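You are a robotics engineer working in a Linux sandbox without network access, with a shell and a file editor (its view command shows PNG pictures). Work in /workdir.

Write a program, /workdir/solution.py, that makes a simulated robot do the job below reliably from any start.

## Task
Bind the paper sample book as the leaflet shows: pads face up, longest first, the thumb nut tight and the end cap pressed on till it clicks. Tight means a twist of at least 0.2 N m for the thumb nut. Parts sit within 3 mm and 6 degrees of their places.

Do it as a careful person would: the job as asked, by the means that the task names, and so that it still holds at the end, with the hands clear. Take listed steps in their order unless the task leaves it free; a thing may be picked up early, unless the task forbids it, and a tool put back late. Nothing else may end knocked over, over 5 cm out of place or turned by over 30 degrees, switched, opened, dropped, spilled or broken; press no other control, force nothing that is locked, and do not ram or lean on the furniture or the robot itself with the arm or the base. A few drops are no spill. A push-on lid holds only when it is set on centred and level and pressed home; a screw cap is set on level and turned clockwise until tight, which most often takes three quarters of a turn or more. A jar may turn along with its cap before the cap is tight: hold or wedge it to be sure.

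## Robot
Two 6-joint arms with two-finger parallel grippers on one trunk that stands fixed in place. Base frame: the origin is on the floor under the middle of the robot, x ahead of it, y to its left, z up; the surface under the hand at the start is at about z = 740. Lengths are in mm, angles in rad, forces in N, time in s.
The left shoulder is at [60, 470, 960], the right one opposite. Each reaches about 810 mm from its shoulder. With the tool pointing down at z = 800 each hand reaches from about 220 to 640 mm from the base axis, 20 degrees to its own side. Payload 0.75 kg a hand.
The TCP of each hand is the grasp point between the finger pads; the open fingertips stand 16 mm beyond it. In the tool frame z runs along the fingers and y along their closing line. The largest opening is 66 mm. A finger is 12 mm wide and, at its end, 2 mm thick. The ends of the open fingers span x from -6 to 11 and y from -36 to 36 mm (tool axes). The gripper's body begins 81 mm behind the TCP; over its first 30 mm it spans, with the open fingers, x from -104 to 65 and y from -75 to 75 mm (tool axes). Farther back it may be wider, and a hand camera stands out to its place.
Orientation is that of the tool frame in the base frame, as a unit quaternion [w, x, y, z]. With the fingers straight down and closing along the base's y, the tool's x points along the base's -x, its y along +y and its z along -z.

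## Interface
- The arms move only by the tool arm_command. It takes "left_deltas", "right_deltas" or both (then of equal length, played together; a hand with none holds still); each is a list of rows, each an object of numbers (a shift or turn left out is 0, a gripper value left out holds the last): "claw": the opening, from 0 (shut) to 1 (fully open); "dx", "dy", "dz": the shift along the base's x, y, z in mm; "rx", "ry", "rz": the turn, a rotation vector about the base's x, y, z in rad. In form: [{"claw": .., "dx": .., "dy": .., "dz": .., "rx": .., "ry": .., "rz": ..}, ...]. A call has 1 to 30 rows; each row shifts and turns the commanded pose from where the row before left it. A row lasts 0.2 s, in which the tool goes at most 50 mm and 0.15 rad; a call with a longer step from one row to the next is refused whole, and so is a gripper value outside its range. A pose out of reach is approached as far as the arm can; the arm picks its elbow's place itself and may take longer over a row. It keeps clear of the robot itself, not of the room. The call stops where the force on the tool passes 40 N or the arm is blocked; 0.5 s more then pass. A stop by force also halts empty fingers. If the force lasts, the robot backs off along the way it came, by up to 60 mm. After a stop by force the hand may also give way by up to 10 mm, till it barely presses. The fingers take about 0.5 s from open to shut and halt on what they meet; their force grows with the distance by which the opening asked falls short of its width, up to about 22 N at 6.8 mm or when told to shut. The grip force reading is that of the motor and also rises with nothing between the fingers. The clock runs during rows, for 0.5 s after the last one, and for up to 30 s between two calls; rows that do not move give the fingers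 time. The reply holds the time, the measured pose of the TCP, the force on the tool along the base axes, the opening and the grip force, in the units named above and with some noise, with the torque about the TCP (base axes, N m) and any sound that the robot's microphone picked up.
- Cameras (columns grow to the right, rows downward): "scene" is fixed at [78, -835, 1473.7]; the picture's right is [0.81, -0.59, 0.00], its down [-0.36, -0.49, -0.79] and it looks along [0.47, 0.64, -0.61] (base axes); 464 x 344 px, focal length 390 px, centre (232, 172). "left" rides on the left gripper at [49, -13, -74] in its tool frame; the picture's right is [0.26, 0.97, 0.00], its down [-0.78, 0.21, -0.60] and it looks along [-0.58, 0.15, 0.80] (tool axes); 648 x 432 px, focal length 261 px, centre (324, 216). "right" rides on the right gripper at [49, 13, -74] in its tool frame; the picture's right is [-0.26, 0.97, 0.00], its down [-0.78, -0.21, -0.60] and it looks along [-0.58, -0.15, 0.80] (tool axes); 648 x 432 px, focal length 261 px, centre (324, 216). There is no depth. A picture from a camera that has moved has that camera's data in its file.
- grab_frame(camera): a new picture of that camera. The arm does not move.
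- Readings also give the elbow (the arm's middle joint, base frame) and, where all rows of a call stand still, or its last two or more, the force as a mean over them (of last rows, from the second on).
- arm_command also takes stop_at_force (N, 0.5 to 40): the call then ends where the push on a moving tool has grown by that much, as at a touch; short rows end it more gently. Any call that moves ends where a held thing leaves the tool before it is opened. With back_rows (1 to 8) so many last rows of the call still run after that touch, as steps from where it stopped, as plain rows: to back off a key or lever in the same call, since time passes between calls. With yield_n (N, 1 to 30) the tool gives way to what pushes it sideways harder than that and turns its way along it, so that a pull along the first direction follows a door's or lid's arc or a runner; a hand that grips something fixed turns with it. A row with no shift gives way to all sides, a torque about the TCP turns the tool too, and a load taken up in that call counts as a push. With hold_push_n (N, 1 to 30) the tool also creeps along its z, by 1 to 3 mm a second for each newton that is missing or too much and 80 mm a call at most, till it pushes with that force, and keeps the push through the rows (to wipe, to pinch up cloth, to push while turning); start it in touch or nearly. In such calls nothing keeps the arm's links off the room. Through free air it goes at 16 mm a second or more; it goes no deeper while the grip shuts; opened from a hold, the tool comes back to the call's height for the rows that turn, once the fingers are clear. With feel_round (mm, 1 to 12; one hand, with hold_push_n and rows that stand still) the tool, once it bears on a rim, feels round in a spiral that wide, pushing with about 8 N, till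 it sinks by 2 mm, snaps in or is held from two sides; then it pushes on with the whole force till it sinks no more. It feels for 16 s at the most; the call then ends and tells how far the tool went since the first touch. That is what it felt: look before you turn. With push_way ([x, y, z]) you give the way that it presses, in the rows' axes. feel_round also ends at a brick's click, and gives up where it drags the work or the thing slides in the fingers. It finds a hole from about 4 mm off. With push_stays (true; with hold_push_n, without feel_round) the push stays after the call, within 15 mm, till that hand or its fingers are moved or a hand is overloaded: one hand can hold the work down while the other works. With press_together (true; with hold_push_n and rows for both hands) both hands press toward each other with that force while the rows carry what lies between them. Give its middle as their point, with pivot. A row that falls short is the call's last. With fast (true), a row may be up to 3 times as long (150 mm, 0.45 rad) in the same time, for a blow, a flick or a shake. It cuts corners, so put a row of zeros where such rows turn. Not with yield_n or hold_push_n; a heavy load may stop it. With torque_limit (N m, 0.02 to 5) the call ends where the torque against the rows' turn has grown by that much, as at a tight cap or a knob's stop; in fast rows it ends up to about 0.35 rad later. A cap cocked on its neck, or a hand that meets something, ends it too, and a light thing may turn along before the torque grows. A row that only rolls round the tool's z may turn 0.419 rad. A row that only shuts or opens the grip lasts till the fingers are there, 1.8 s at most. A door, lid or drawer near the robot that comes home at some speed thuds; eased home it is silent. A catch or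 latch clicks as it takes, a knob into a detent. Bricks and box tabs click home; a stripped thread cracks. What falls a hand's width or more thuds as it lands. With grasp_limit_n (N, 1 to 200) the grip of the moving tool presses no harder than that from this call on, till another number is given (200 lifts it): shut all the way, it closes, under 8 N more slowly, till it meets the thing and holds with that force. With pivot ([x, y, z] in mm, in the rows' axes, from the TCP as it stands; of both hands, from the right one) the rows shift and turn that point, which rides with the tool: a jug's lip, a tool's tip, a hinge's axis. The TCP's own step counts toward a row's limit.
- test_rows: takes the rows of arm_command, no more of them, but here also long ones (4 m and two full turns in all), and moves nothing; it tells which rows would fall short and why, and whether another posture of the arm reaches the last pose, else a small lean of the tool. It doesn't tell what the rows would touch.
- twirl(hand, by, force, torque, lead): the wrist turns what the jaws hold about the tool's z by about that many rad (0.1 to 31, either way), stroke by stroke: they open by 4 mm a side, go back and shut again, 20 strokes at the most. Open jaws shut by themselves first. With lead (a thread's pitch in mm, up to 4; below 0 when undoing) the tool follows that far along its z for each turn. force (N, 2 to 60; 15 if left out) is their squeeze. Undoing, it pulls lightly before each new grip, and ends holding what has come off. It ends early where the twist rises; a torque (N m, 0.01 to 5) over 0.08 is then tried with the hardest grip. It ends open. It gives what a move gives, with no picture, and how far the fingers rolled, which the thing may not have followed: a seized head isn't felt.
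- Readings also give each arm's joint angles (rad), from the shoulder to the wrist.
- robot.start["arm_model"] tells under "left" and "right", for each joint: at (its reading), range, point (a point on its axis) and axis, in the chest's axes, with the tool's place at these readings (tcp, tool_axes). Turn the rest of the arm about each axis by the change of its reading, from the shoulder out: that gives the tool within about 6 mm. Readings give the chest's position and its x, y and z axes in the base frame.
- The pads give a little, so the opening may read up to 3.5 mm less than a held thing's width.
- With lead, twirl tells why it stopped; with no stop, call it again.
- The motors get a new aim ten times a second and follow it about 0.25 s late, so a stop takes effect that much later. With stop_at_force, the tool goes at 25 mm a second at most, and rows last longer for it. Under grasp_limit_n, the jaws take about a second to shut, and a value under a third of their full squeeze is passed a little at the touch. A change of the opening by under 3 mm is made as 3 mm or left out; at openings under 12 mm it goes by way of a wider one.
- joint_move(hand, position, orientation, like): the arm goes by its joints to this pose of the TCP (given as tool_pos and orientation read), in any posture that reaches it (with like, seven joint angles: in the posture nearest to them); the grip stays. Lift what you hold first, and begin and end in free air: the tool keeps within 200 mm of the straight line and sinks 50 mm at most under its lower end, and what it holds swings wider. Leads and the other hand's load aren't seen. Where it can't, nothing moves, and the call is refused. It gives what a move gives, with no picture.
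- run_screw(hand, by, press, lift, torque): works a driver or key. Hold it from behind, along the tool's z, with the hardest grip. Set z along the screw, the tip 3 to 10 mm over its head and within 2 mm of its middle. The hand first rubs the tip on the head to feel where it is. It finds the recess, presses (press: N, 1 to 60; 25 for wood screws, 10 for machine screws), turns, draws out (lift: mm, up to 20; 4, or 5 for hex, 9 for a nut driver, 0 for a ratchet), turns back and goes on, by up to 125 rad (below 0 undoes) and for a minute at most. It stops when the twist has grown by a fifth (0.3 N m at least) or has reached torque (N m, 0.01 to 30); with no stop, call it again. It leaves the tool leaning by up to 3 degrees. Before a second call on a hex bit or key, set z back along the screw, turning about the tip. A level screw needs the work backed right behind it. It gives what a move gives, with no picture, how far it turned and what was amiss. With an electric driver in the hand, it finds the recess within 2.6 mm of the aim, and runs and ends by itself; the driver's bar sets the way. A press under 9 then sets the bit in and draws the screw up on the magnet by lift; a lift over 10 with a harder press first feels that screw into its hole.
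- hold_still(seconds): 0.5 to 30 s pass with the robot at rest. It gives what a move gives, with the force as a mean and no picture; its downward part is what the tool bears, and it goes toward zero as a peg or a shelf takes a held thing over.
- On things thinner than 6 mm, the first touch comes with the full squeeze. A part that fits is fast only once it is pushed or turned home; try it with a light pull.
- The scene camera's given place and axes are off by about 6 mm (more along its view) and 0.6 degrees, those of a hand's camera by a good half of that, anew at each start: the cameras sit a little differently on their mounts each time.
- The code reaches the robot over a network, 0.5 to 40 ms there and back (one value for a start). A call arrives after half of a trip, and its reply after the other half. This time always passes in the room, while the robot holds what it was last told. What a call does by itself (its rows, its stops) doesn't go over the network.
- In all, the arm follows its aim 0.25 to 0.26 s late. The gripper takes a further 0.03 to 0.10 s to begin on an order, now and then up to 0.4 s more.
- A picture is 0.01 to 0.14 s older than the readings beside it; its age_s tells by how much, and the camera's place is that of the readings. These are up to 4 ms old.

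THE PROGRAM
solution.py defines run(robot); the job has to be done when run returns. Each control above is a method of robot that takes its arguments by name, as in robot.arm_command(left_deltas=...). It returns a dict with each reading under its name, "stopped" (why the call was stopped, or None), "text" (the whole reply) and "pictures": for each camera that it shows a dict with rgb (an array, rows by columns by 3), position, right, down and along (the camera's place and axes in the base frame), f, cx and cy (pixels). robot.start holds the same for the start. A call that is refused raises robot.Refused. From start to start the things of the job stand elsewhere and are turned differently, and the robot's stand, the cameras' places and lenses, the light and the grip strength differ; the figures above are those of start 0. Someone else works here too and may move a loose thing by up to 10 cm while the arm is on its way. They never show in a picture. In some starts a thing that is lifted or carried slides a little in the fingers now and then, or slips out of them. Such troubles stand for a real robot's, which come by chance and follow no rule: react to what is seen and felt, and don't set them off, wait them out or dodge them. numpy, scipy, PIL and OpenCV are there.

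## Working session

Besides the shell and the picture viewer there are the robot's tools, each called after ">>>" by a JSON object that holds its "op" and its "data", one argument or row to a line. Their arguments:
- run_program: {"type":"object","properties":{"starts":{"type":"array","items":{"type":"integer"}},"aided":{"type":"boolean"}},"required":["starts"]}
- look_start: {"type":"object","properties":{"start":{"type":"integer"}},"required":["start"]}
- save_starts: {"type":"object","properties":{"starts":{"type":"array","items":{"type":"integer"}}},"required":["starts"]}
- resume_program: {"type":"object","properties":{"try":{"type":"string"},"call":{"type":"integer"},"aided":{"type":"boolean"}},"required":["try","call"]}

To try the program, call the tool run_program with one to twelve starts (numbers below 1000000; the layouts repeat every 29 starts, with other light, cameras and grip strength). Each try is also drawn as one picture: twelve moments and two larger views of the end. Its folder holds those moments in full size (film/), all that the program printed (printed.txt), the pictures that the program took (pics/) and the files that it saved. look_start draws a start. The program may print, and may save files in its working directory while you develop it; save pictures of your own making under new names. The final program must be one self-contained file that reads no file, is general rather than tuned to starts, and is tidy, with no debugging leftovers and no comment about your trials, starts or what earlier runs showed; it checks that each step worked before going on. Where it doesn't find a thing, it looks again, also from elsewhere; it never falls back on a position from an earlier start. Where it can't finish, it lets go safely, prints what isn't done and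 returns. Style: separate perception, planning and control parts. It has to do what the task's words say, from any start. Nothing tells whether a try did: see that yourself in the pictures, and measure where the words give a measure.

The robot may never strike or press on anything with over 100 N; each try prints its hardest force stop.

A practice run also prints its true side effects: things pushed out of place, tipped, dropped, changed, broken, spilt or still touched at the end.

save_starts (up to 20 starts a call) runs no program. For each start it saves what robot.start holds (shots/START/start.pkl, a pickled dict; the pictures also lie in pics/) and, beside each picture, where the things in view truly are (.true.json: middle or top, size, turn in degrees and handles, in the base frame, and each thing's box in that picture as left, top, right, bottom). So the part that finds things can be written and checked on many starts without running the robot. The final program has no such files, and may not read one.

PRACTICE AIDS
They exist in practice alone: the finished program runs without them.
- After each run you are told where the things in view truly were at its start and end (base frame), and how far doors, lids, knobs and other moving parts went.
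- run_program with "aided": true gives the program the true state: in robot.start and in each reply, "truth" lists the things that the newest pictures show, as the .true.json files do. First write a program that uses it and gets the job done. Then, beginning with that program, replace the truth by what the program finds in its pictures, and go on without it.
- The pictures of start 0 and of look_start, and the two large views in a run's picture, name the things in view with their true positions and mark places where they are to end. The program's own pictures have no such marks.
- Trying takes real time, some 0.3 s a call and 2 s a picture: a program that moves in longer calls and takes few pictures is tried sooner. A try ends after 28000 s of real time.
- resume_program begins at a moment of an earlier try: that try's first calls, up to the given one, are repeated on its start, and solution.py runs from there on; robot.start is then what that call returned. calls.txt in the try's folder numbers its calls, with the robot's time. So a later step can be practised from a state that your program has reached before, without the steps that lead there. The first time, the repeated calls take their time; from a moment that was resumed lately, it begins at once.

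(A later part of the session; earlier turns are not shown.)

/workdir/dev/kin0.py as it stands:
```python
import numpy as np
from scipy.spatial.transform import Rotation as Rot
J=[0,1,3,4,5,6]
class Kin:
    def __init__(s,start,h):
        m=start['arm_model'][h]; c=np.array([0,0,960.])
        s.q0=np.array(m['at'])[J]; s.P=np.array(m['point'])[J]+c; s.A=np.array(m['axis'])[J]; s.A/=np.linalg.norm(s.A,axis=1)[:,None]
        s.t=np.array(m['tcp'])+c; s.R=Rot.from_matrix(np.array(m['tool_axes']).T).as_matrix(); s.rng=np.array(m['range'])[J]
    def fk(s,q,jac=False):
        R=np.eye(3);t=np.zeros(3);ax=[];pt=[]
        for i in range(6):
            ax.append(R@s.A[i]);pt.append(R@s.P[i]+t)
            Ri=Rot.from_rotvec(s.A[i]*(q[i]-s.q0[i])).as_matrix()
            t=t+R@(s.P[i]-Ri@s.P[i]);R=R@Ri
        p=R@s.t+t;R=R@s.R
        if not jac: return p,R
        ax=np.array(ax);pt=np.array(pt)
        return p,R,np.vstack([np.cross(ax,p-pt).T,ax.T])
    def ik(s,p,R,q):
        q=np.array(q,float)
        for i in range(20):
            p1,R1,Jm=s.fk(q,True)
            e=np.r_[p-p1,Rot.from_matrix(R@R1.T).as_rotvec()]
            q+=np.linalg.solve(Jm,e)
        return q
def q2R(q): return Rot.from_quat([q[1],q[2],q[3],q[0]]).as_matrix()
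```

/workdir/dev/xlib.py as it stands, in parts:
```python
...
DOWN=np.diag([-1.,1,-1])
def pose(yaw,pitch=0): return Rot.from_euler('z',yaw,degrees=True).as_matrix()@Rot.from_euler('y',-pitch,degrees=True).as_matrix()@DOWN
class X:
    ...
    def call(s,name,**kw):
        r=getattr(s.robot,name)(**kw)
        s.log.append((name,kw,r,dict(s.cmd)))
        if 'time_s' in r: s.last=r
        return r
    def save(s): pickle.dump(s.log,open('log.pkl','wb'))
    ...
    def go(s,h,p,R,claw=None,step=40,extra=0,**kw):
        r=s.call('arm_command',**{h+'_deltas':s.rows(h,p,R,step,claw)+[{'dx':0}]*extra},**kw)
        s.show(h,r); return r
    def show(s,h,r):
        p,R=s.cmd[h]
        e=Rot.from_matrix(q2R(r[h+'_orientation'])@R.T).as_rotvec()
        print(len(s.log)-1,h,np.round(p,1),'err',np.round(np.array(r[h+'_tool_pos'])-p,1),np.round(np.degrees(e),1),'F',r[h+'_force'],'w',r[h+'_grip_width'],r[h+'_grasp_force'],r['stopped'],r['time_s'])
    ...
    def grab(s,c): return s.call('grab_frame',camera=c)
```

View /workdir/v/b.png

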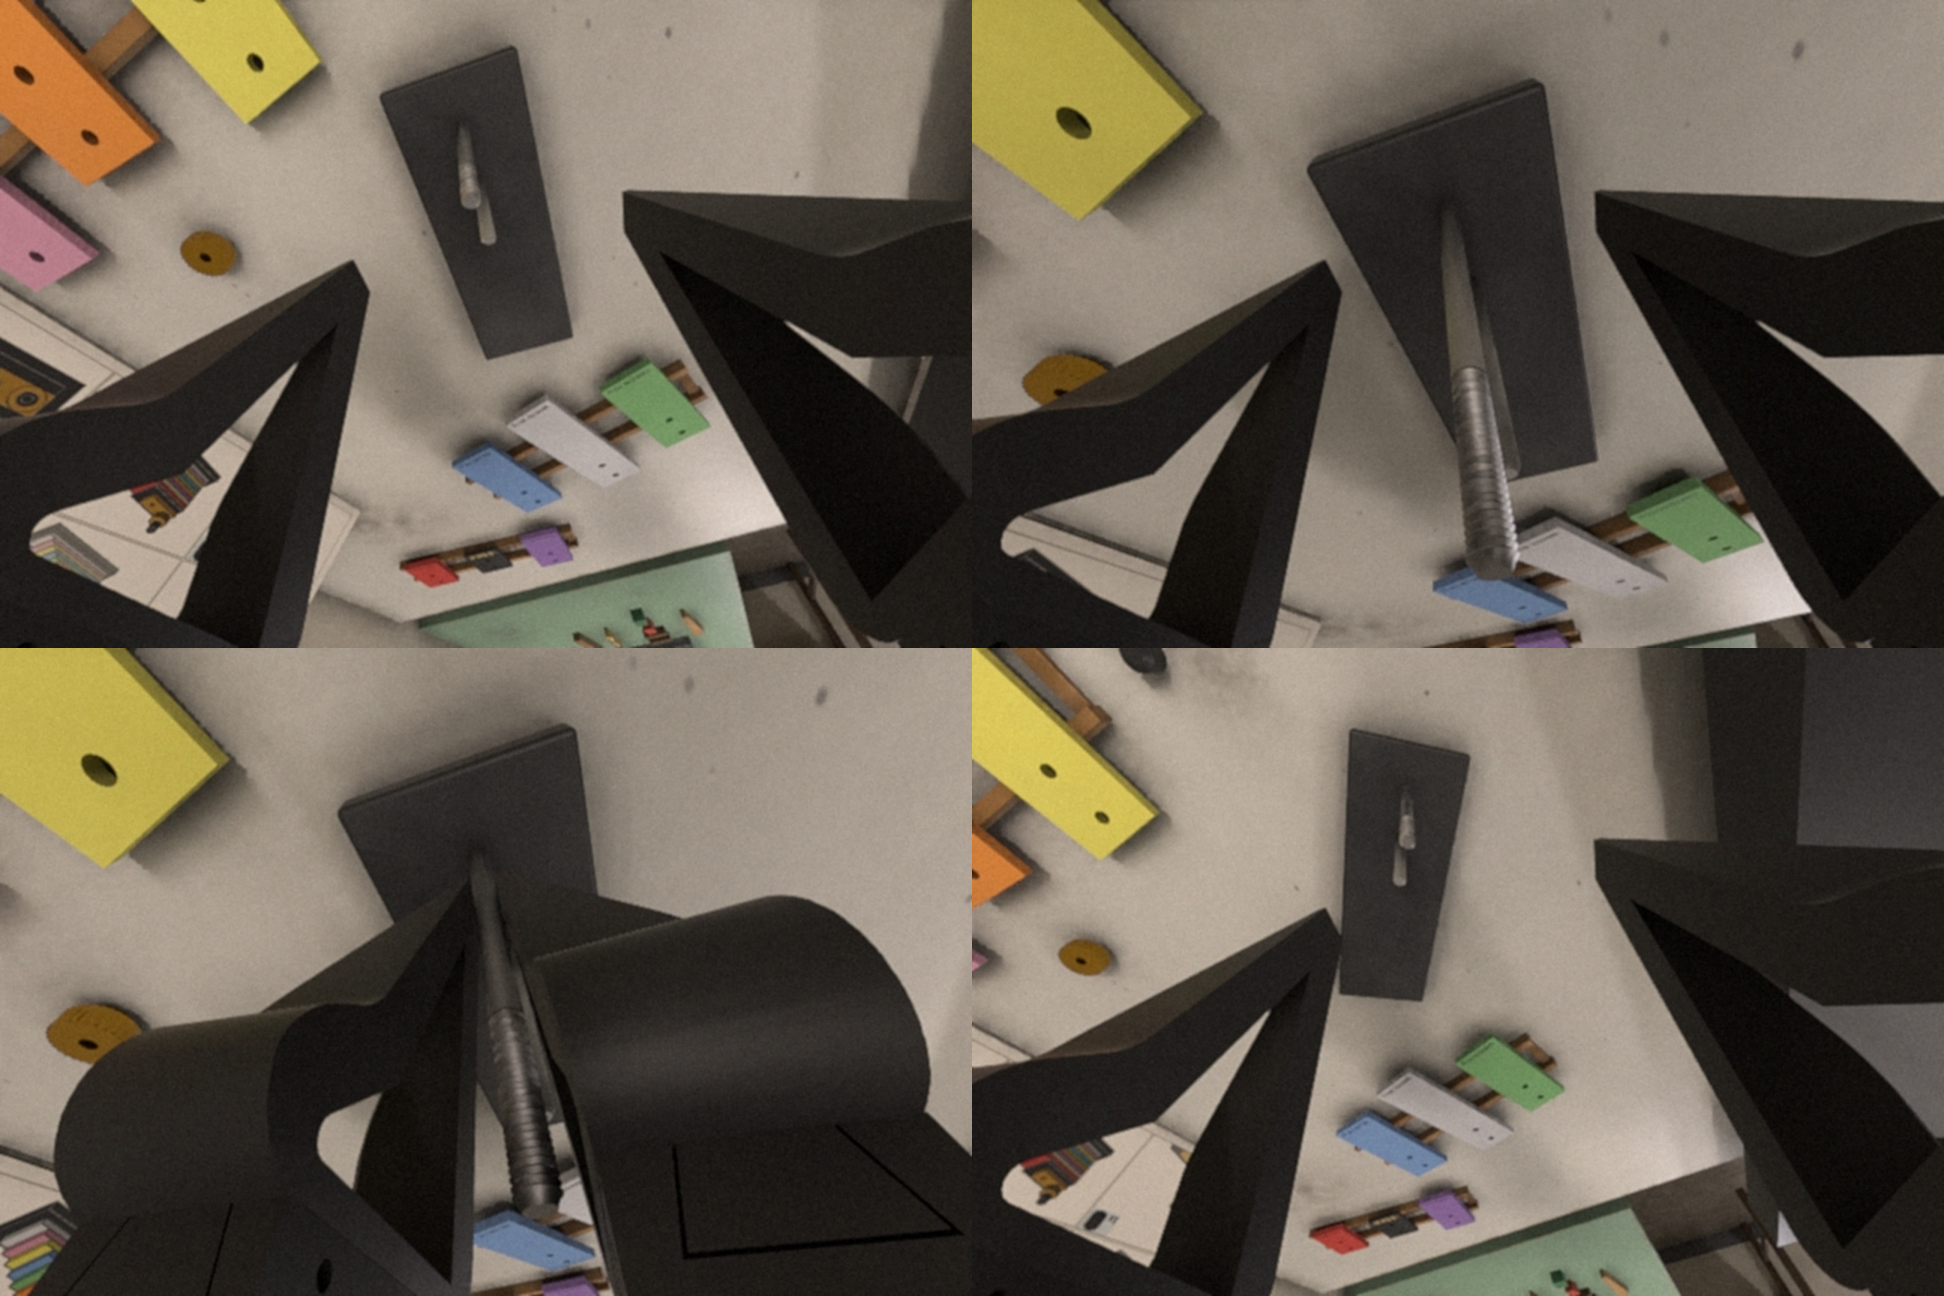

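View /workdir/v/a.png

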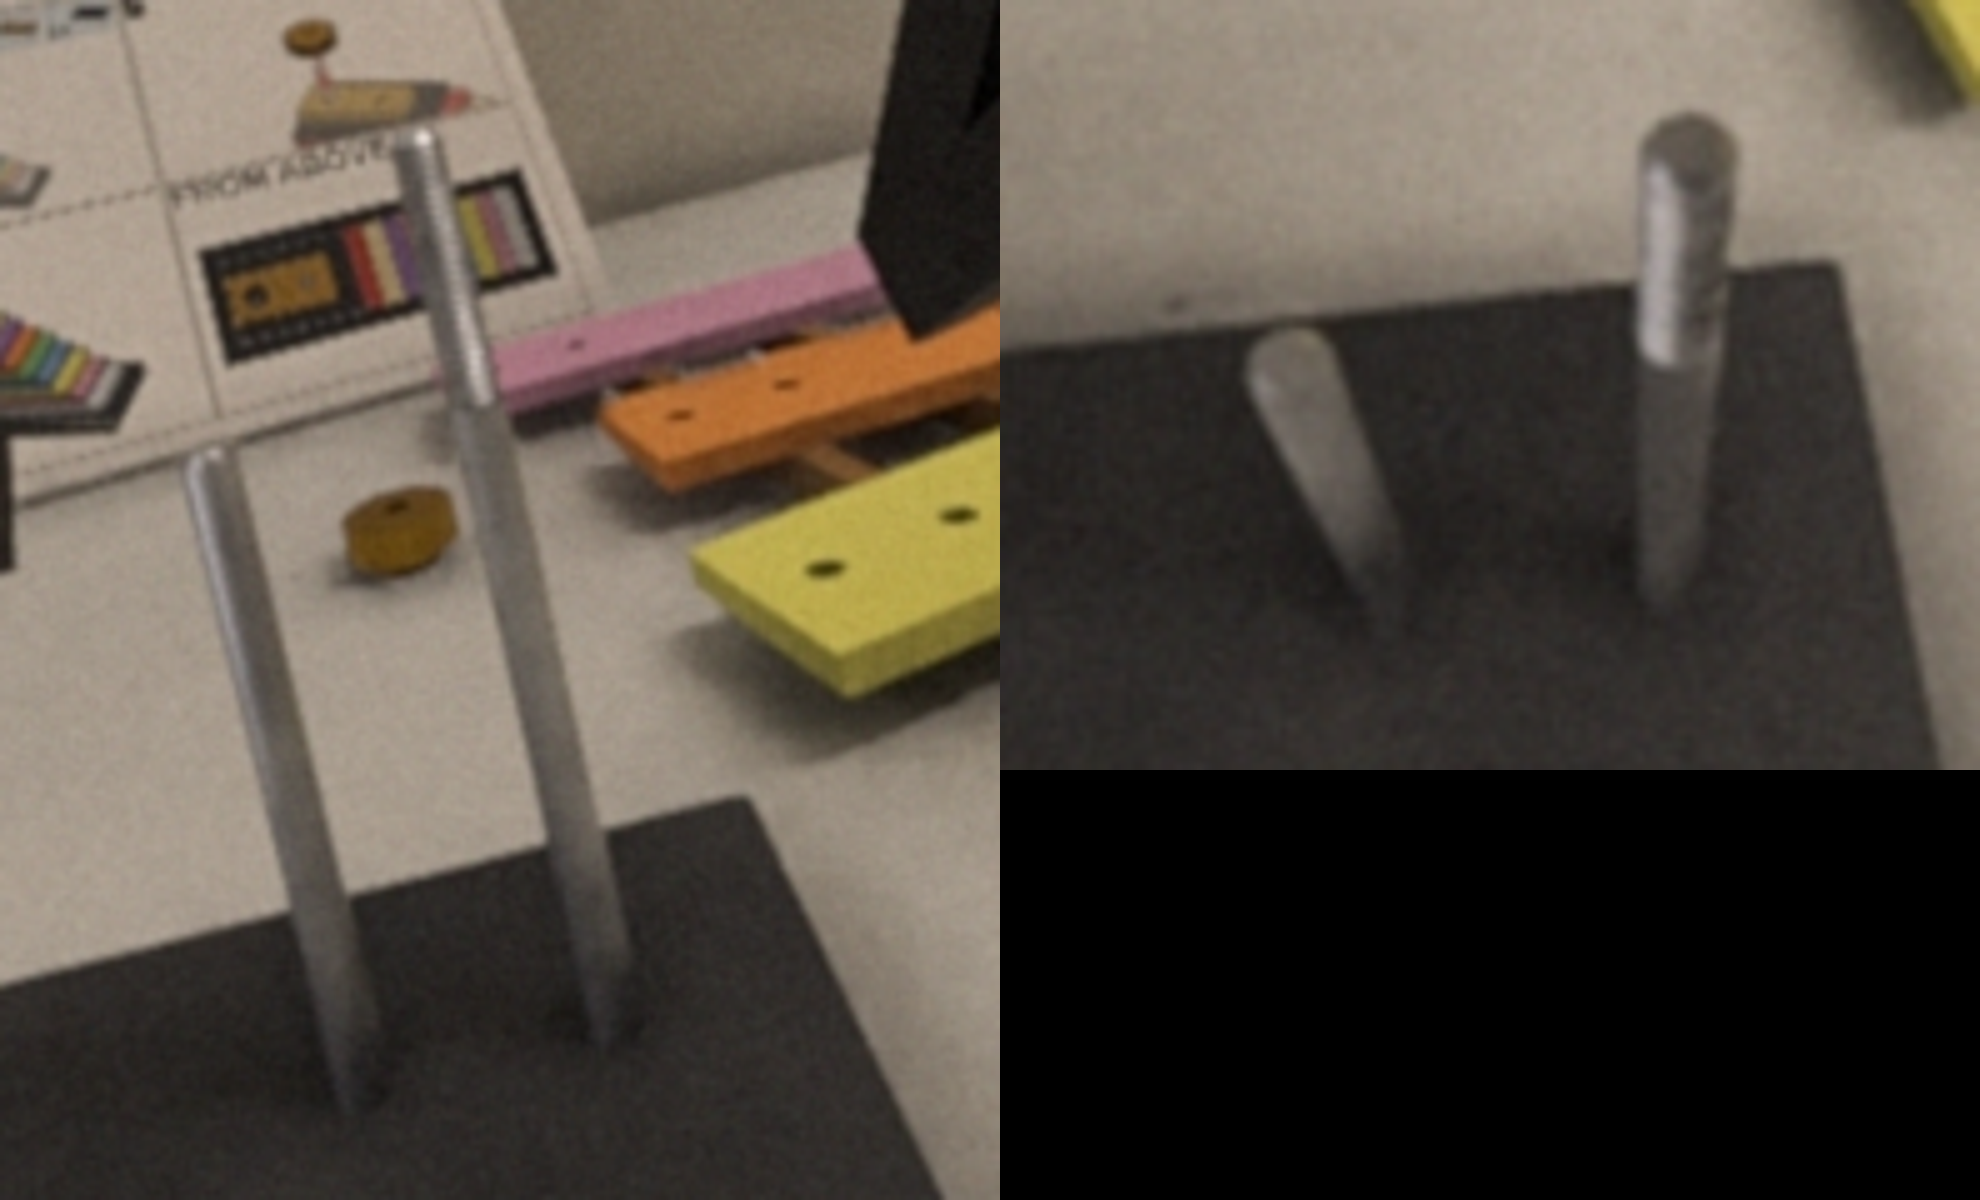

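```bash
cd /workdir; cat > dev/vis0.py <<'E'
import numpy as np, cv2
from scipy.spatial.transform import Rotation as Rot
def T_(R=np.eye(3),p=(0,0,0)):
    T=np.eye(4);T[:3,:3]=R;T[:3,3]=p;return T
def inv(T): return T_(T[:3,:3].T,-T[:3,:3].T@T[:3,3])
def rv(v): return cv2.Rodrigues(np.array(v,float))[0]
def logR(R): return Rot.from_matrix(R).as_rotvec()
def app(T,P): return P@T[:3,:3].T+T[:3,3]
def planar(x,y,z,yaw): return T_(rv([0,0,yaw]),[x,y,z])
def camT(p): return T_(Rot.from_matrix(np.c_[p['right'],p['down'],p['along']]).as_matrix(),p['position'])
class Pic:
    def __init__(s,p):
        s.rgb=p['rgb']; s.f=p['f']; s.c=np.array([p['cx']-.5,p['cy']-.5]); s.T=camT(p)
        s.img=cv2.GaussianBlur(p['rgb'].astype(np.float32),(0,0),0.6)
        s.mask=np.zeros(s.rgb.shape[:2],np.uint8)
    def proj(s,P): return s.f*P[...,:2]/np.maximum(P[...,2:],1)+s.c
    def sample(s,uv,img=None):
        uv=uv.astype(np.float32)
        return cv2.remap(s.img if img is None else img,uv[...,0],uv[...,1],cv2.INTER_LINEAR,borderMode=cv2.BORDER_REPLICATE)
def box_feats(L,W,H,eye,pic_f,holes=(),hd=7,step=3.):
    # top face at z=0; returns P,T,outward,kind, id
    P=[];Tn=[];O=[];K=[];I=[]
    for k,(n,half,ln) in enumerate((((1,0,0),L/2,W),((-1,0,0),L/2,W),((0,1,0),W/2,L),((0,-1,0),W/2,L))):
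        n=np.array(n,float);t=np.cross([0,0,1],n)
        m=max(6,int(ln/step));u=(np.arange(m)+.5)/m*(ln-4)-(ln-4)/2
        top=n*half+u[:,None]*t
        side=(eye@n-half)
        d=np.linalg.norm(top-eye,axis=1)
        wpx=H*side/d*pic_f/d
        if side>0:
            P.append(top-[0,0,H]);Tn.append(np.tile(t,(m,1)));O.append(np.tile([0,0,-1.],(m,1)));K.append(np.full(m,1));I.append(np.full(m,k))
            ok=wpx>3.5
            P.append(top[ok]);Tn.append(np.tile(t,(ok.sum(),1)));O.append(np.tile(n,(ok.sum(),1)));K.append(np.full(ok.sum(),2));I.append(np.full(ok.sum(),k))
        else:
            P.append(top);Tn.append(np.tile(t,(m,1)));O.append(np.tile(n,(m,1)));K.append(np.full(m,0));I.append(np.full(m,k))
    for j,x in enumerate(holes):
        a=np.arange(20)*np.pi/10; r=np.c_[np.cos(a),np.sin(a),0*a]
        P.append(r*hd/2+[x,0,0]);Tn.append(np.cross([0,0,1],r));O.append(-r);K.append(np.full(20,3));I.append(np.full(20,4+j))
    return [np.concatenate(a) for a in(P,Tn,O,K,I)]
def measure(pic,T,F,rng):
    P,Tn,O,K,I=F
    Pc=app(T,P);u=pic.proj(Pc);t=pic.proj(app(T,P+.2*Tn))-u;t/=np.linalg.norm(t,axis=1)[:,None]
    n=np.c_[t[:,1],-t[:,0]];n*=np.sign(((pic.proj(app(T,P+.2*O))-u)*n).sum(1))[:,None]
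    s=np.arange(-rng-1.5,rng+1.51,.5)
    g=u[:,None]+s[None,:,None]*n[:,None]
    w=np.where(K==3,.5,1.5)[:,None,None]
    prof=sum(pic.sample(g+k*w*t[:,None]) for k in(-1,0,1))/3
    d=prof[:,2:]-prof[:,:-2]; s=s[1:-1]
    mag=np.linalg.norm(d,axis=2)
    dark=-d.sum(2)/3**.5
    mag=np.where((K>=2)[:,None],np.maximum(dark,0),mag)
    pk=(mag[:,1:-1]>=mag[:,:-2])&(mag[:,1:-1]>mag[:,2:])
    sc=np.where(pk,np.minimum(mag[:,1:-1],25)*np.exp(-.5*(s[1:-1]/rng)**2),0)
    j=sc.argmax(1)+1;i=np.arange(len(j))
    a,b,c=mag[i,j-1],mag[i,j],mag[i,j+1]
    off=s[j]+.5*.5*(a-c)/np.minimum(a-2*b+c,-1e-6)
    H,W=pic.mask.shape
    ok=(sc.max(1)>3)&(u[:,0]>4)&(u[:,0]<W-5)&(u[:,1]>4)&(u[:,1]<H-5)&(Pc[:,2]>10)
    ok&=pic.sample(u[:,None],pic.mask)[:,0]==0
    return u,n,off,ok,b
def jac(pic,T,P,n):
    Pc=app(T,P);z=Pc[:,2]
    g=np.c_[n[:,0],n[:,1],-(n*Pc[:,:2]).sum(1)/z]*(pic.f/z)[:,None]@T[:3,:3]
    return np.c_[g,np.cross(P,g)]
def fit(pic,T,feats,rngs=(12,8,5,3,2,2),prior=None):
    for rng in rngs:
        F=feats(inv(T)[:3,3]);u,n,off,ok,b=measure(pic,T,F,rng)
        tgt=((u*n).sum(1)+off)[ok];P=F[0][ok];nn=n[ok]
        for it in range(6):
            r=tgt-(pic.proj(app(T,P))*nn).sum(1)
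            sc=max(.3,rng/4*.7**it); w=1/(1+(r/sc)**2)
            Jm=jac(pic,T,P,nn)
            A=Jm.T@(Jm*w[:,None])+np.diag([1e-3]*3+[30]*3)
            dx=np.linalg.solve(A,Jm.T@(w*r))
            T=T@T_(rv(dx[3:]),dx[:3])
    return T,dict(P=P,n=nn,tgt=tgt,r=r,w=w,K=F[3][ok],I=F[4][ok],A=A,u=u[ok],O=F[2][ok],N=len(ok))
def draw(pic,infos,out,scale=3):
    im=cv2.resize(pic.rgb,None,fx=scale,fy=scale,interpolation=cv2.INTER_CUBIC)[:,:,::-1].copy()
    for f in infos:
        for u,n,r,w in zip(f['u'],f['n'],f['r'],f['w']):
            cv2.circle(im,tuple(np.round((u+.5)*scale-.5).astype(int)),2,(0,255,0) if w>.4 else (0,0,255),-1)
    cv2.imwrite(out,im)
E
cat > dev/a2.py <<'E'
import pickle,numpy as np
from kin0 import *
from vis0 import *
np.set_printoptions(linewidth=200,suppress=True,precision=2)
L=pickle.load(open('/workdir/runs/005_start0/log.pkl','rb'))
tr={t['name']:t for t in L[0][2]['truth']}
pic=Pic(L[3][2]['pictures']['right'])
# hand-picked corners for a first pose
t=tr['orange sample pad'];Tw=planar(*t['centre'][:2],759,np.radians(t['yaw']))
print(pic.proj(app(inv(pic.T)@Tw,np.array([[56.5,24,0],[56.5,-24,0],[-56.5,-24,0],[-56.5,24,0]])))*3)
infos=[]
obj=[];img=[]
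for nm,pts in (('orange',[((56.5,-24),(885,767)),((56.5,24),(943,885)),((-56.5,24),(1341,790)),((-56.5,-24),(1338,653))]),('yellow',[((73,24),(762,698)),((-73,-24),(1370,215)),((73,-24),(647,535))]),('pink',[((78.5,-24),(928,970)),((78.5,24),(973,1048)),((-78.5,24),(1435,950)),((-78.5,-24),(1440,860))])):
    t=tr[nm+' sample pad'];Tw=planar(*t['centre'][:2],759,np.radians(t['yaw']))
    for a,b in pts: obj.append(app(Tw,np.array([*a,0.])));img.append(np.array(b)/3-.33)
Km=np.array([[pic.f,0,pic.c[0]],[0,pic.f,pic.c[1]],[0,0,1]])
ok,r,tt=cv2.solvePnP(np.array(obj),np.array(img),Km,None,flags=cv2.SOLVEPNP_IPPE)
Tc=inv(T_(rv(r.ravel()),tt.ravel()));print(Tc[:3,3]-pic.T[:3,3],np.degrees(logR(Tc[:3,:3]@pic.T[:3,:3].T)))
for nm in('yellow','orange','pink'):
    t=tr[nm+' sample pad'];Tw=planar(*t['centre'][:2],759,np.radians(t['yaw']));Ln=t['size'][0]
    T,f=fit(pic,inv(Tc)@Tw,lambda e:box_feats(Ln,48,7,e,pic.f,(-Ln/2+13,-Ln/2+43)),(5,3,2,2))
    infos.append(f);print(nm,np.std(f['r'][f['w']>.3]),(f['w']>.3).sum(),f['N'])
    C=Tw@inv(T);print(C[:3,3]-pic.T[:3,3],np.degrees(logR(C[:3,:3]@pic.T[:3,:3].T)))
    for i in range(6):
      for k in range(4):
        m=(f['I']==i)&(f['K']==k)
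        if m.sum(): print('  ',i,k,m.sum(),np.median(f['r'][m]).round(2),f['r'][m].std().round(2))
draw(pic,infos,'/workdir/v/a.png')
E
cd dev; python3 a2.py
```

```text
[[ 924.74  862.16]
 [ 876.47  745.07]
 [1330.4   667.5 ]
 [1323.77  802.94]]
[ 5.08 -5.51  1.44] [ 3.75  1.61 -2.92]
yellow 0.1313372237692807 109 185
[-1.01 -6.03  1.22] [ 3.56 -0.45 -3.03]
   0 0 7 0.26 0.6
   1 0 12 0.05 0.29
   2 0 42 0.02 0.16
   3 1 48 -0.02 0.07
   4 3 12 -0.45 2.09
   5 3 20 0.35 1.27
orange 0.17425026720771958 150 183
[ 6.81 -5.22  1.98] [ 3.79  2.07 -2.81]
   0 0 16 0.04 0.1
   1 0 16 0.03 0.18
   2 0 37 -0.03 0.2
   3 1 37 -0.11 0.2
   3 2 37 0.09 0.07
   4 3 20 0.59 0.87
   5 3 20 0.43 0.79
pink 0.19914826731501759 179 228
[ 4.27 -3.74 10.34] [ 3.25  3.05 -3.28]
   0 0 15 0.0 1.01
   1 0 16 0.01 0.37
   2 0 52 0.13 0.72
   3 1 52 0.11 0.22
   3 2 52 -0.08 0.12
   4 3 20 0.49 0.66
   5 3 20 0.37 0.18
```

View /workdir/v/a.png

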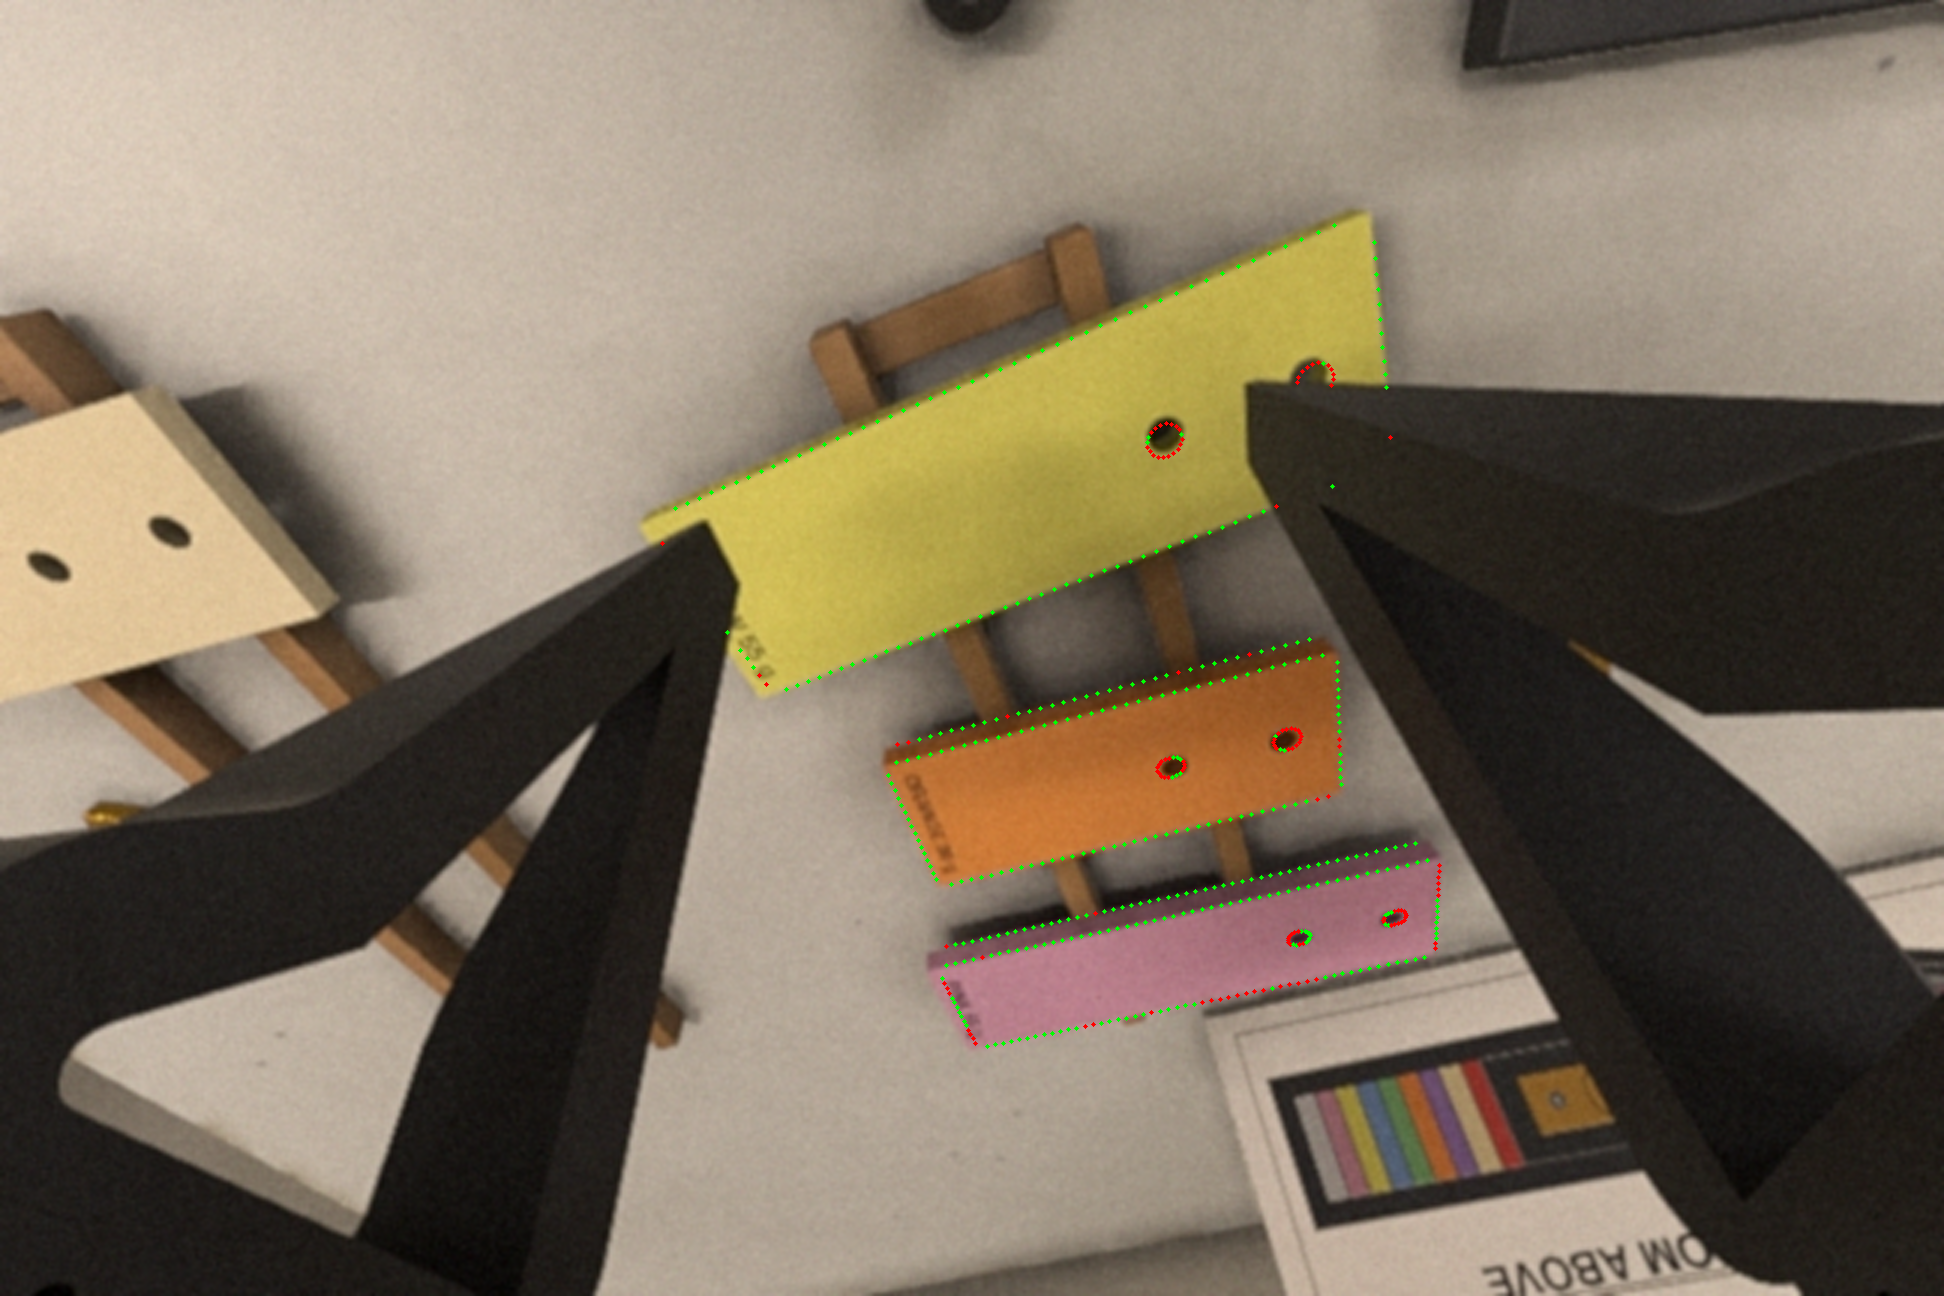

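```bash
cd /workdir; cat > dev/ba.py <<'E'
import pickle,numpy as np
from kin0 import *
from vis0 import *
from scipy.optimize import least_squares
import scipy.sparse as sp
np.set_printoptions(linewidth=220,suppress=True,precision=2)
DIM=dict(h1=14.,h2=42.,hd=6.6,th=7.,W=48.,bh=8.,bL=190.,bW=70.,k1=0.,f=0.)
def feats(name,Ln,eye,f,D):
    if 'stand' in name: 
        return box_feats(D['bL'],D['bW'],D['bh'],eye,f)
    F=box_feats(Ln,D['W'],D['th'],eye,f,(-Ln/2+D['h1'],-Ln/2+D['h2']),D['hd'])
    ok=F[4]!=0
    return [a[ok] for a in F]
def fingermask(pic):
    g=cv2.GaussianBlur(pic.rgb,(0,0),1.5).max(2)
    H,W=g.shape
    m=np.zeros((H,W),np.uint8)
    if pic.cam=='right':
        cv2.fillPoly(m,[np.array([[-50,280],[238,160],[258,195],[210,440],[-50,440]]),np.array([[405,115],[660,125],[660,440],[560,440],[405,160]])],1)
    else:
        cv2.fillPoly(m,[np.array([[-50,280],[238,160],[258,195],[210,440],[-50,440]])*[-1,1]+[648,0],np.array([[405,115],[660,125],[660,440],[560,440],[405,160]])*[-1,1]+[648,0]],1)
    return cv2.dilate(m,np.ones((15,15),np.uint8))
def objT(o,D): return planar(o['x'][0],o['x'][1],(740+D['bh']) if 'stand' in o['name'] else 752+D['th'],o['x'][2])
def scene_meas(pic,C,objs,D,rng):
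    out=[]
    for k,o in enumerate(objs):
        T=inv(C)@objT(o,D)
        if T[2,3]<20 or np.linalg.norm(T[:3,3])>420: continue
        eye=inv(T)[:3,3]
        if eye[2]/np.linalg.norm(eye)<.4: continue
        F=feats(o['name'],o['L'],eye,pic.f,D);u,n,off,ok,b=measure(pic,T,F,rng)
        if ok.sum()<10: continue
        out.append(dict(k=k,P=F[0][ok],n=n[ok],tgt=((u*n).sum(1)+off)[ok],u=u[ok],K=F[3][ok],I=F[4][ok],O=F[2][ok]))
    return out
def cam_fit(pic,C,objs,D,rngs=(16,12,8,5,3,2)):
    for rng in rngs:
        M=scene_meas(pic,C,objs,D,rng)
        if not M: return C,[],None
        P=np.concatenate([app(objT(objs[m['k']],D),m['P']) for m in M]);n=np.concatenate([m['n'] for m in M]);tgt=np.concatenate([m['tgt'] for m in M])
        c=C[:3,3].copy();T=inv(C)@T_(p=c);P=P-c
        for it in range(6):
            r=tgt-(pic.proj(app(T,P))*n).sum(1);sc=max(.3,rng/3*.7**it);w=1/(1+(r/sc)**2)
            Jm=jac(pic,T,P,n);A=Jm.T@(Jm*w[:,None])+np.diag([rng*rng*.02]*3+[30]*3)
            dx=np.linalg.solve(A,Jm.T@(w*r));T=T@T_(rv(dx[3:]),dx[:3])
        C=inv(T@T_(p=-c))
    i=0
    for m in M:
        m['r']=r[i:i+len(m['P'])];m['w']=w[i:i+len(m['P'])];i+=len(m['P'])
    return C,M,A
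def load(path,upto=9999):
    L=pickle.load(open(path,'rb'))
    tr={}
    for e in L[:upto]:
        for t in e[2].get('truth',[]): tr.setdefault(t['name'],t)
    objs=[dict(name=n,L=t['size'][0],x=np.array([t['centre'][0],t['centre'][1],np.radians(t['yaw'])])) for n,t in tr.items() if 'pad' in n or 'stand' in n]
    for o in objs: o['x0']=o['x'].copy()
    views=[];last=None
    for i,(n,kw,r,cmd) in enumerate(L[:upto]):
        if 'time_s' in r: last=r
        if n=='grab_frame' and kw['camera']!='scene':
            h=kw['camera'];pic=Pic(r['pictures'][h]);pic.cam=h;pic.mask=fingermask(pic)
            views.append(dict(i=i,h=h,pic=pic,read=last,cmd=cmd[h]))
    return L,objs,views
def bundle(views,objs,D,free=('h1','h2','hd','th','W'),iters=3,rng=2):
    for it in range(iters):
        nv=len(views);no=len(objs);N=6*nv+3*no+len(free)
        for v in views: v['M']=scene_meas(v['pic'],v['C'],objs,D,rng)
        for inner in range(3):
            A=np.zeros((N,N));b=np.zeros(N);rs=[]
            for j,v in enumerate(views):
                pic=v['pic']
                for m in v['M']:
                    o=objs[m['k']];To=objT(o,D);T=inv(v['C'])@To
                    if inner==0: m['P0']=m['P'].copy();m['D0']=dict(D)
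                    dP={k:np.zeros_like(m['P']) for k in D}
                    I,K,O=m['I'],m['K'],m['O']
                    if 'stand' in o['name']:
                        dP['bh'][K!=1,2]=1;dP['bL'][I==0,0]=.5;dP['bL'][I==1,0]=-.5;dP['bW'][I==2,1]=.5;dP['bW'][I==3,1]=-.5
                        P=m['P0']+sum(dP[k]*(D[k]-m['D0'][k]) for k in D)-[0,0,D['bh']-m['D0']['bh']]
                    else:
                        dP['h1'][I==4,0]=1;dP['h2'][I==5,0]=1;dP['hd'][K==3]=-O[K==3]/2;dP['th'][K!=1,2]=1;dP['W'][I==2,1]=.5;dP['W'][I==3,1]=-.5
                        P=m['P0']+sum(dP[k]*(D[k]-m['D0'][k]) for k in D)-[0,0,D['th']-m['D0']['th']]
                    m['P']=P
                    u=pic.proj(app(T,P));un=(u-pic.c)/pic.f;dk=((u-pic.c)*m['n']).sum(1)*(un**2).sum(1);df=(un*m['n']).sum(1)
                    r=m['tgt']-(u*m['n']).sum(1)-D['k1']*dk-D['f']*df;w=1/(1+(r/.3)**2);m['r']=r;m['w']=w;rs.append(r)
                    Jo=jac(pic,T,P,m['n']);g=Jo[:,:3]@To[:3,:3].T
                    Pw=app(To,P)-v['C'][:3,3]
                    Jm=np.c_[-g,-np.cross(Pw,g),g[:,:2],Jo[:,5],np.array([dk if k=='k1' else df if k=='f' else (Jo[:,:3]*dP[k]).sum(1) for k in free]).reshape(len(free),len(P)).T]
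                    idx=np.r_[6*j+np.arange(6),6*nv+3*m['k']+np.arange(3),6*nv+3*no+np.arange(len(free))].astype(int)
                    A[np.ix_(idx,idx)]+=Jm.T@(Jm*w[:,None])/.09;b[idx]+=Jm.T@(w*r)/.09
            for k,o in enumerate(objs):
                idx=6*nv+3*k+np.arange(3);W=np.array([1/.09,1/.09,1/.005**2]);A[idx,idx]+=W;b[idx]+=W*(o['x0']-o['x'])
            A+=np.eye(N)*1e-3
            dx=np.linalg.solve(A,b)
            for j,v in enumerate(views):
                v['C']=T_(rv(dx[6*j+3:6*j+6])@v['C'][:3,:3],v['C'][:3,3]+dx[6*j:6*j+3]);v['A']=A[6*j:6*j+6,6*j:6*j+6]
            for k,o in enumerate(objs): o['x']+=dx[6*nv+3*k:6*nv+3*k+3]
            for k,d in zip(free,dx[6*nv+3*no:]): D[k]+=d
        rs=np.concatenate(rs);print('mad',np.median(abs(rs)).round(3),{k:round(float(x),3) for k,x in D.items()})
E
cat > dev/a3.py <<'E'
from ba import *
L,objs,views=load('/workdir/runs/005_start0/log.pkl',99)
D=dict(DIM)
E=T_(rv(np.radians([3.75,1.6,-2.9])),[5,-5.5,1.4])
for v in views:
    C0=v['pic'].T;C=T_(E[:3,:3]@C0[:3,:3],C0[:3,3]+E[:3,3])
    v['C'],M,A=cam_fit(v['pic'],C,objs,D)
    v['q']=np.mean(np.concatenate([m['w'] for m in M])>.4)
views=[v for v in views if v['q']>.4]
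bundle(views,objs,D,free=('h1','h2','hd','th','W','k1','f'))
D['k1']=D['f']=0
bundle(views,objs,D)
K=Kin(L[0][2],'right')
for v in views:
    C0=v['pic'].T;C=v['C']
    Tt=T_(q2R(v['read']['right_orientation']),v['read']['right_tool_pos'])
    Tt2=C@inv(C0)@Tt
    print(v['i'],round(v['q'],2),'cmd',v['cmd'][0],'cam',C[:3,3]-C0[:3,3],np.degrees(logR(C[:3,:3]@C0[:3,:3].T)),'tcp',Tt2[:3,3]-Tt[:3,3],'mount',(inv(Tt)@C0)[:3,3])
E
cd dev; time python3 a3.py
```

```text
mad 0.147 {'h1': 14.018, 'h2': 41.927, 'hd': 6.441, 'th': 6.898, 'W': 47.703, 'bh': 8.0, 'bL': 190.0, 'bW': 70.0, 'k1': 0.002, 'f': -4.305}
mad 0.13 {'h1': 14.03, 'h2': 41.968, 'hd': 6.198, 'th': 6.885, 'W': 47.851, 'bh': 8.0, 'bL': 190.0, 'bW': 70.0, 'k1': 0.003, 'f': -5.127}
mad 0.13 {'h1': 14.028, 'h2': 41.969, 'hd': 6.188, 'th': 6.86, 'W': 47.927, 'bh': 8.0, 'bL': 190.0, 'bW': 70.0, 'k1': 0.003, 'f': -4.595}
mad 0.263 {'h1': 14.155, 'h2': 42.062, 'hd': 6.162, 'th': 6.818, 'W': 47.882, 'bh': 8.0, 'bL': 190.0, 'bW': 70.0, 'k1': 0.0, 'f': 0.0}
mad 0.121 {'h1': 14.043, 'h2': 41.847, 'hd': 6.45, 'th': 6.869, 'W': 47.834, 'bh': 8.0, 'bL': 190.0, 'bW': 70.0, 'k1': 0.0, 'f': 0.0}
mad 0.116 {'h1': 14.038, 'h2': 41.84, 'hd': 6.465, 'th': 6.873, 'W': 47.832, 'bh': 8.0, 'bL': 190.0, 'bW': 70.0, 'k1': 0.0, 'f': 0.0}
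3 0.62 cmd [ 490. -300.  830.] cam [ 6.97 -5.84 -0.61] [ 3.61  1.67 -2.53] tcp [ 4.23 -3.05 -2.67] mount [ 48.3   12.61 -75.02]
6 0.64 cmd [ 490. -300.  830.] cam [ 6.81 -5.96 -0.72] [ 3.62  1.67 -2.54] tcp [ 4.06 -3.15 -2.8 ] mount [ 47.73  12.92 -75.22]
10 0.64 cmd [ 490. -300.  842.] cam [ 6.71 -6.   -0.75] [ 3.66  1.68 -2.5 ] tcp [ 3.91 -2.99 -2.82] mount [ 47.85  12.56 -75.64]
13 0.66 cmd [ 490. -300.  850.] cam [ 6.79 -6.01 -0.45] [ 3.67  1.7  -2.52] tcp [ 3.93 -2.96 -2.56] mount [ 48.37  13.01 -75.31]
16 0.66 cmd [ 490. -300.  858.] cam [ 6.85 -6.03 -0.57] [ 3.71  1.71 -2.43] tcp [ 4.01 -2.86 -2.67] mount [ 48.39  12.65 -75.34]
19 0.67 cmd [ 490. -300.  860.] cam [ 6.67 -6.15 -0.52] [ 3.75  1.72 -2.4 ] tcp [ 3.82 -2.88 -2.64] mount [ 47.97  12.91 -75.32]
25 0.68 cmd [ 490. -300.  840.] cam [ 6.91 -6.14 -0.76] [ 3.67  1.7  -2.41] tcp [ 4.15 -3.19 -2.87] mount [ 48.25  13.01 -75.26]
31 0.69 cmd [ 490. -300.  826.] cam [ 6.81 -5.98 -0.63] [ 3.62  1.67 -2.55] tcp [ 4.06 -3.23 -2.72] mount [ 48.13  12.91 -75.15]
33 0.65 cmd [ 490. -300.  830.] cam [ 6.83 -6.17 -0.65] [ 3.62  1.66 -2.55] tcp [ 4.09 -3.41 -2.73] mount [ 48.13  13.01 -75.25]
37 0.69 cmd [ 502. -300.  830.] cam [ 6.59 -6.3  -0.58] [ 3.7   1.66 -2.45] tcp [ 3.9  -3.36 -2.66] mount [ 48.13  12.71 -75.15]
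40 0.64 cmd [ 510. -300.  830.] cam [ 6.23 -6.67 -0.27] [ 3.8   1.66 -2.37] tcp [ 3.56 -3.53 -2.37] mount [ 48.08  12.91 -74.86]
43 0.64 cmd [ 518. -300.  830.] cam [ 6.19 -6.77 -0.48] [ 3.84  1.69 -2.31] tcp [ 3.47 -3.52 -2.62] mount [ 48.13  13.01 -75.35]
46 0.65 cmd [ 520. -300.  830.] cam [ 6.5  -6.74 -0.67] [ 3.82  1.68 -2.33] tcp [ 3.8  -3.53 -2.79] mount [ 48.35  12.91 -75.16]
52 0.67 cmd [ 500. -300.  830.] cam [ 7.04 -6.16 -0.58] [ 3.67  1.65 -2.59] tcp [ 4.27 -3.2  -2.63] mount [ 48.58  13.   -75.33]
58 0.63 cmd [ 486. -300.  830.] cam [ 7.29 -5.75 -0.58] [ 3.61  1.71 -2.67] tcp [ 4.42 -2.95 -2.66] mount [ 48.53  12.9  -75.32]
60 0.65 cmd [ 490. -300.  830.] cam [ 7.2  -5.75 -0.52] [ 3.61  1.7  -2.67] tcp [ 4.37 -2.97 -2.58] mount [ 48.37  12.6  -75.22]
64 0.64 cmd [ 490. -288.  830.] cam [ 7.02 -6.04 -0.31] [ 3.58  1.73 -2.55] tcp [ 4.2  -3.32 -2.42] mount [ 48.25  13.1  -74.87]
67 0.65 cmd [ 490. -280.  830.] cam [ 6.94 -6.01 -0.25] [ 3.59  1.8  -2.51] tcp [ 4.07 -3.25 -2.38] mount [ 48.1   12.75 -75.13]
70 0.63 cmd [ 490. -272.  830.] cam [ 6.78 -6.28 -0.19] [ 3.58  1.86 -2.45] tcp [ 3.84 -3.48 -2.38] mount [ 48.02  12.61 -75.3 ]
73 0.66 cmd [ 490. -270.  830.] cam [ 6.78 -6.46  0.09] [ 3.61  1.89 -2.45] tcp [ 3.79 -3.63 -2.13] mount [ 48.03  12.91 -75.2 ]
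79 0.66 cmd [ 490. -290.  830.] cam [ 6.85 -5.73 -0.56] [ 3.56  1.74 -2.57] tcp [ 4.01 -3.   -2.64] mount [ 48.11  12.46 -75.11]
85 0.66 cmd [ 490. -304.  830.] cam [ 7.04 -5.88 -0.37] [ 3.58  1.64 -2.67] tcp [ 4.27 -3.15 -2.41] mount [ 48.34  13.   -74.83]
87 0.66 cmd [ 490. -300.  830.] cam [ 6.98 -5.65 -0.67] [ 3.57  1.64 -2.67] tcp [ 4.22 -2.92 -2.67] mount [ 48.32  12.6  -75.03]
89 0.63 cmd [ 490. -300.  830.] cam [ 7.15 -5.92 -0.57] [ 3.57  1.64 -2.66] tcp [ 4.39 -3.2  -2.6 ] mount [ 48.39  12.85 -75.28]
94 0.51 cmd [ 438.  -167.2  900.6] cam [ 3.38 -0.5  -3.56] [ 3.8   3.06 -1.57] tcp [ 0.74  3.88 -1.43] mount [ 48.78  12.58 -75.48]
98 0.59 cmd [ 435.8 -166.   796.9] cam [ 3.18  3.14 -4.29] [ 2.43  2.39 -2.48] tcp [ 2.1   5.43 -3.14] mount [ 48.52  12.78 -75.29]
real	0m6.031s
user	0m5.664s
sys	0m0.375s
```

```bash
cd /workdir; cat > dev/e2.py <<'E'
def run(robot):
    x=X(robot); rng=np.random.default_rng(1)
    tr={t['name'].split()[0]:t for t in robot.start['truth']}
    for h in('left','right'): x.cmd[h]=(x.cmd[h][0],DOWN.copy())
    K={h:Kin(robot.start,h) for h in('left','right')}
    def goq(h,q1,claw=None):
        k=K[h];q0=k.ik(*x.cmd[h],np.array(x.last[h+'_joint angles'])[J]);p0,R0=k.fk(q0);p1,R1=k.fk(q1)
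        n=int(max(2,np.linalg.norm(p1-p0)/35,np.abs(q1-q0).sum()/0.13*.8))+1
        rows=[]
        for i in range(1,n+1):
            p,R=k.fk(q0+(q1-q0)*i/n);p=p0+(p1-p0)*i/n
            rows+=x.rows(h,p,R,45,claw)
        for i in range(0,len(rows),30): r=x.call('arm_command',**{h+'_deltas':rows[i:i+30]})
        x.show(h,r)
    sh={'left':np.array([60,470,960.]),'right':np.array([60,-470,960.])}
    sc=np.array(tr['sample']['centre'])
    for h,names in(('right',['yellow','orange','cream','sample','yellow']),('left',['green','white','purple','green','cover'])):
        k=K[h];qs=[]
        while len(qs)<30:
            c=np.array(tr[names[len(qs)%5]]['centre']);yaw=rng.uniform(-170,170)
            R=Rot.from_rotvec(np.r_[rng.normal(0,.25,2),0]).as_matrix()@pose(yaw)
            p=c+np.r_[rng.normal(0,25,2),0]-R[:,0]*20;p[2]=rng.uniform(850,930)
            if np.linalg.norm(p[:2]-sc[:2])<230: p[2]=max(p[2],915)
            w=p-200*R[:,2]
            if np.linalg.norm(w-sh[h])>590 or p[0]>600 or R[2,2]>-.8: continue
            q=np.array(robot.start[h+'_joint angles'])[J]
            p0,R0=k.fk(q)
            for s in np.linspace(0,1,20):
                q=k.ik(p0+(p-p0)*s,Rot.from_rotvec(Rot.from_matrix(R@pose(yaw).T).as_rotvec()*s).as_matrix()@pose(yaw*s),q)
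            if (q<k.rng[:,0]+.1).any() or (q>k.rng[:,1]-.1).any(): continue
            qs.append(q)
        qs.sort(key=lambda q:q[5]);qs=qs[0::2]+qs[1::2][::-1]
        home=k.ik(*x.cmd[h],np.array(x.last[h+'_joint angles'])[J])
        for q in qs:
            p0=x.cmd[h][0];p1,R1=k.fk(q)
            if np.linalg.norm(p1[:2]-p0[:2])>60 and p0[2]<900: x.go(h,[p0[0]-20,p0[1],920],x.cmd[h][1])
            if p1[2]<900:
                qq=k.ik(np.array([p1[0]-20,p1[1],920]),R1,q);goq(h,qq)
            goq(h,q);x.grab(h)
        p0=x.cmd[h][0];x.go(h,[p0[0]-30,p0[1],940],x.cmd[h][1])
        s=1 if h=='left' else -1
        goq(h,home)
        x.go(h,[380,s*420,1050],pose(0,30));x.go(h,[430,s*450,1100],pose(0,80))
        for c in(1,.73,.4,.2,0):
            x.go(h,*x.cmd[h],claw=c,extra=3);x.grab(h)
        x.go(h,[300,s*420,1000],pose(0,0),claw=1)
    x.save()
E
cat dev/xlib.py dev/kin0.py dev/e2.py > solution.py
```

```text
(no output)
```

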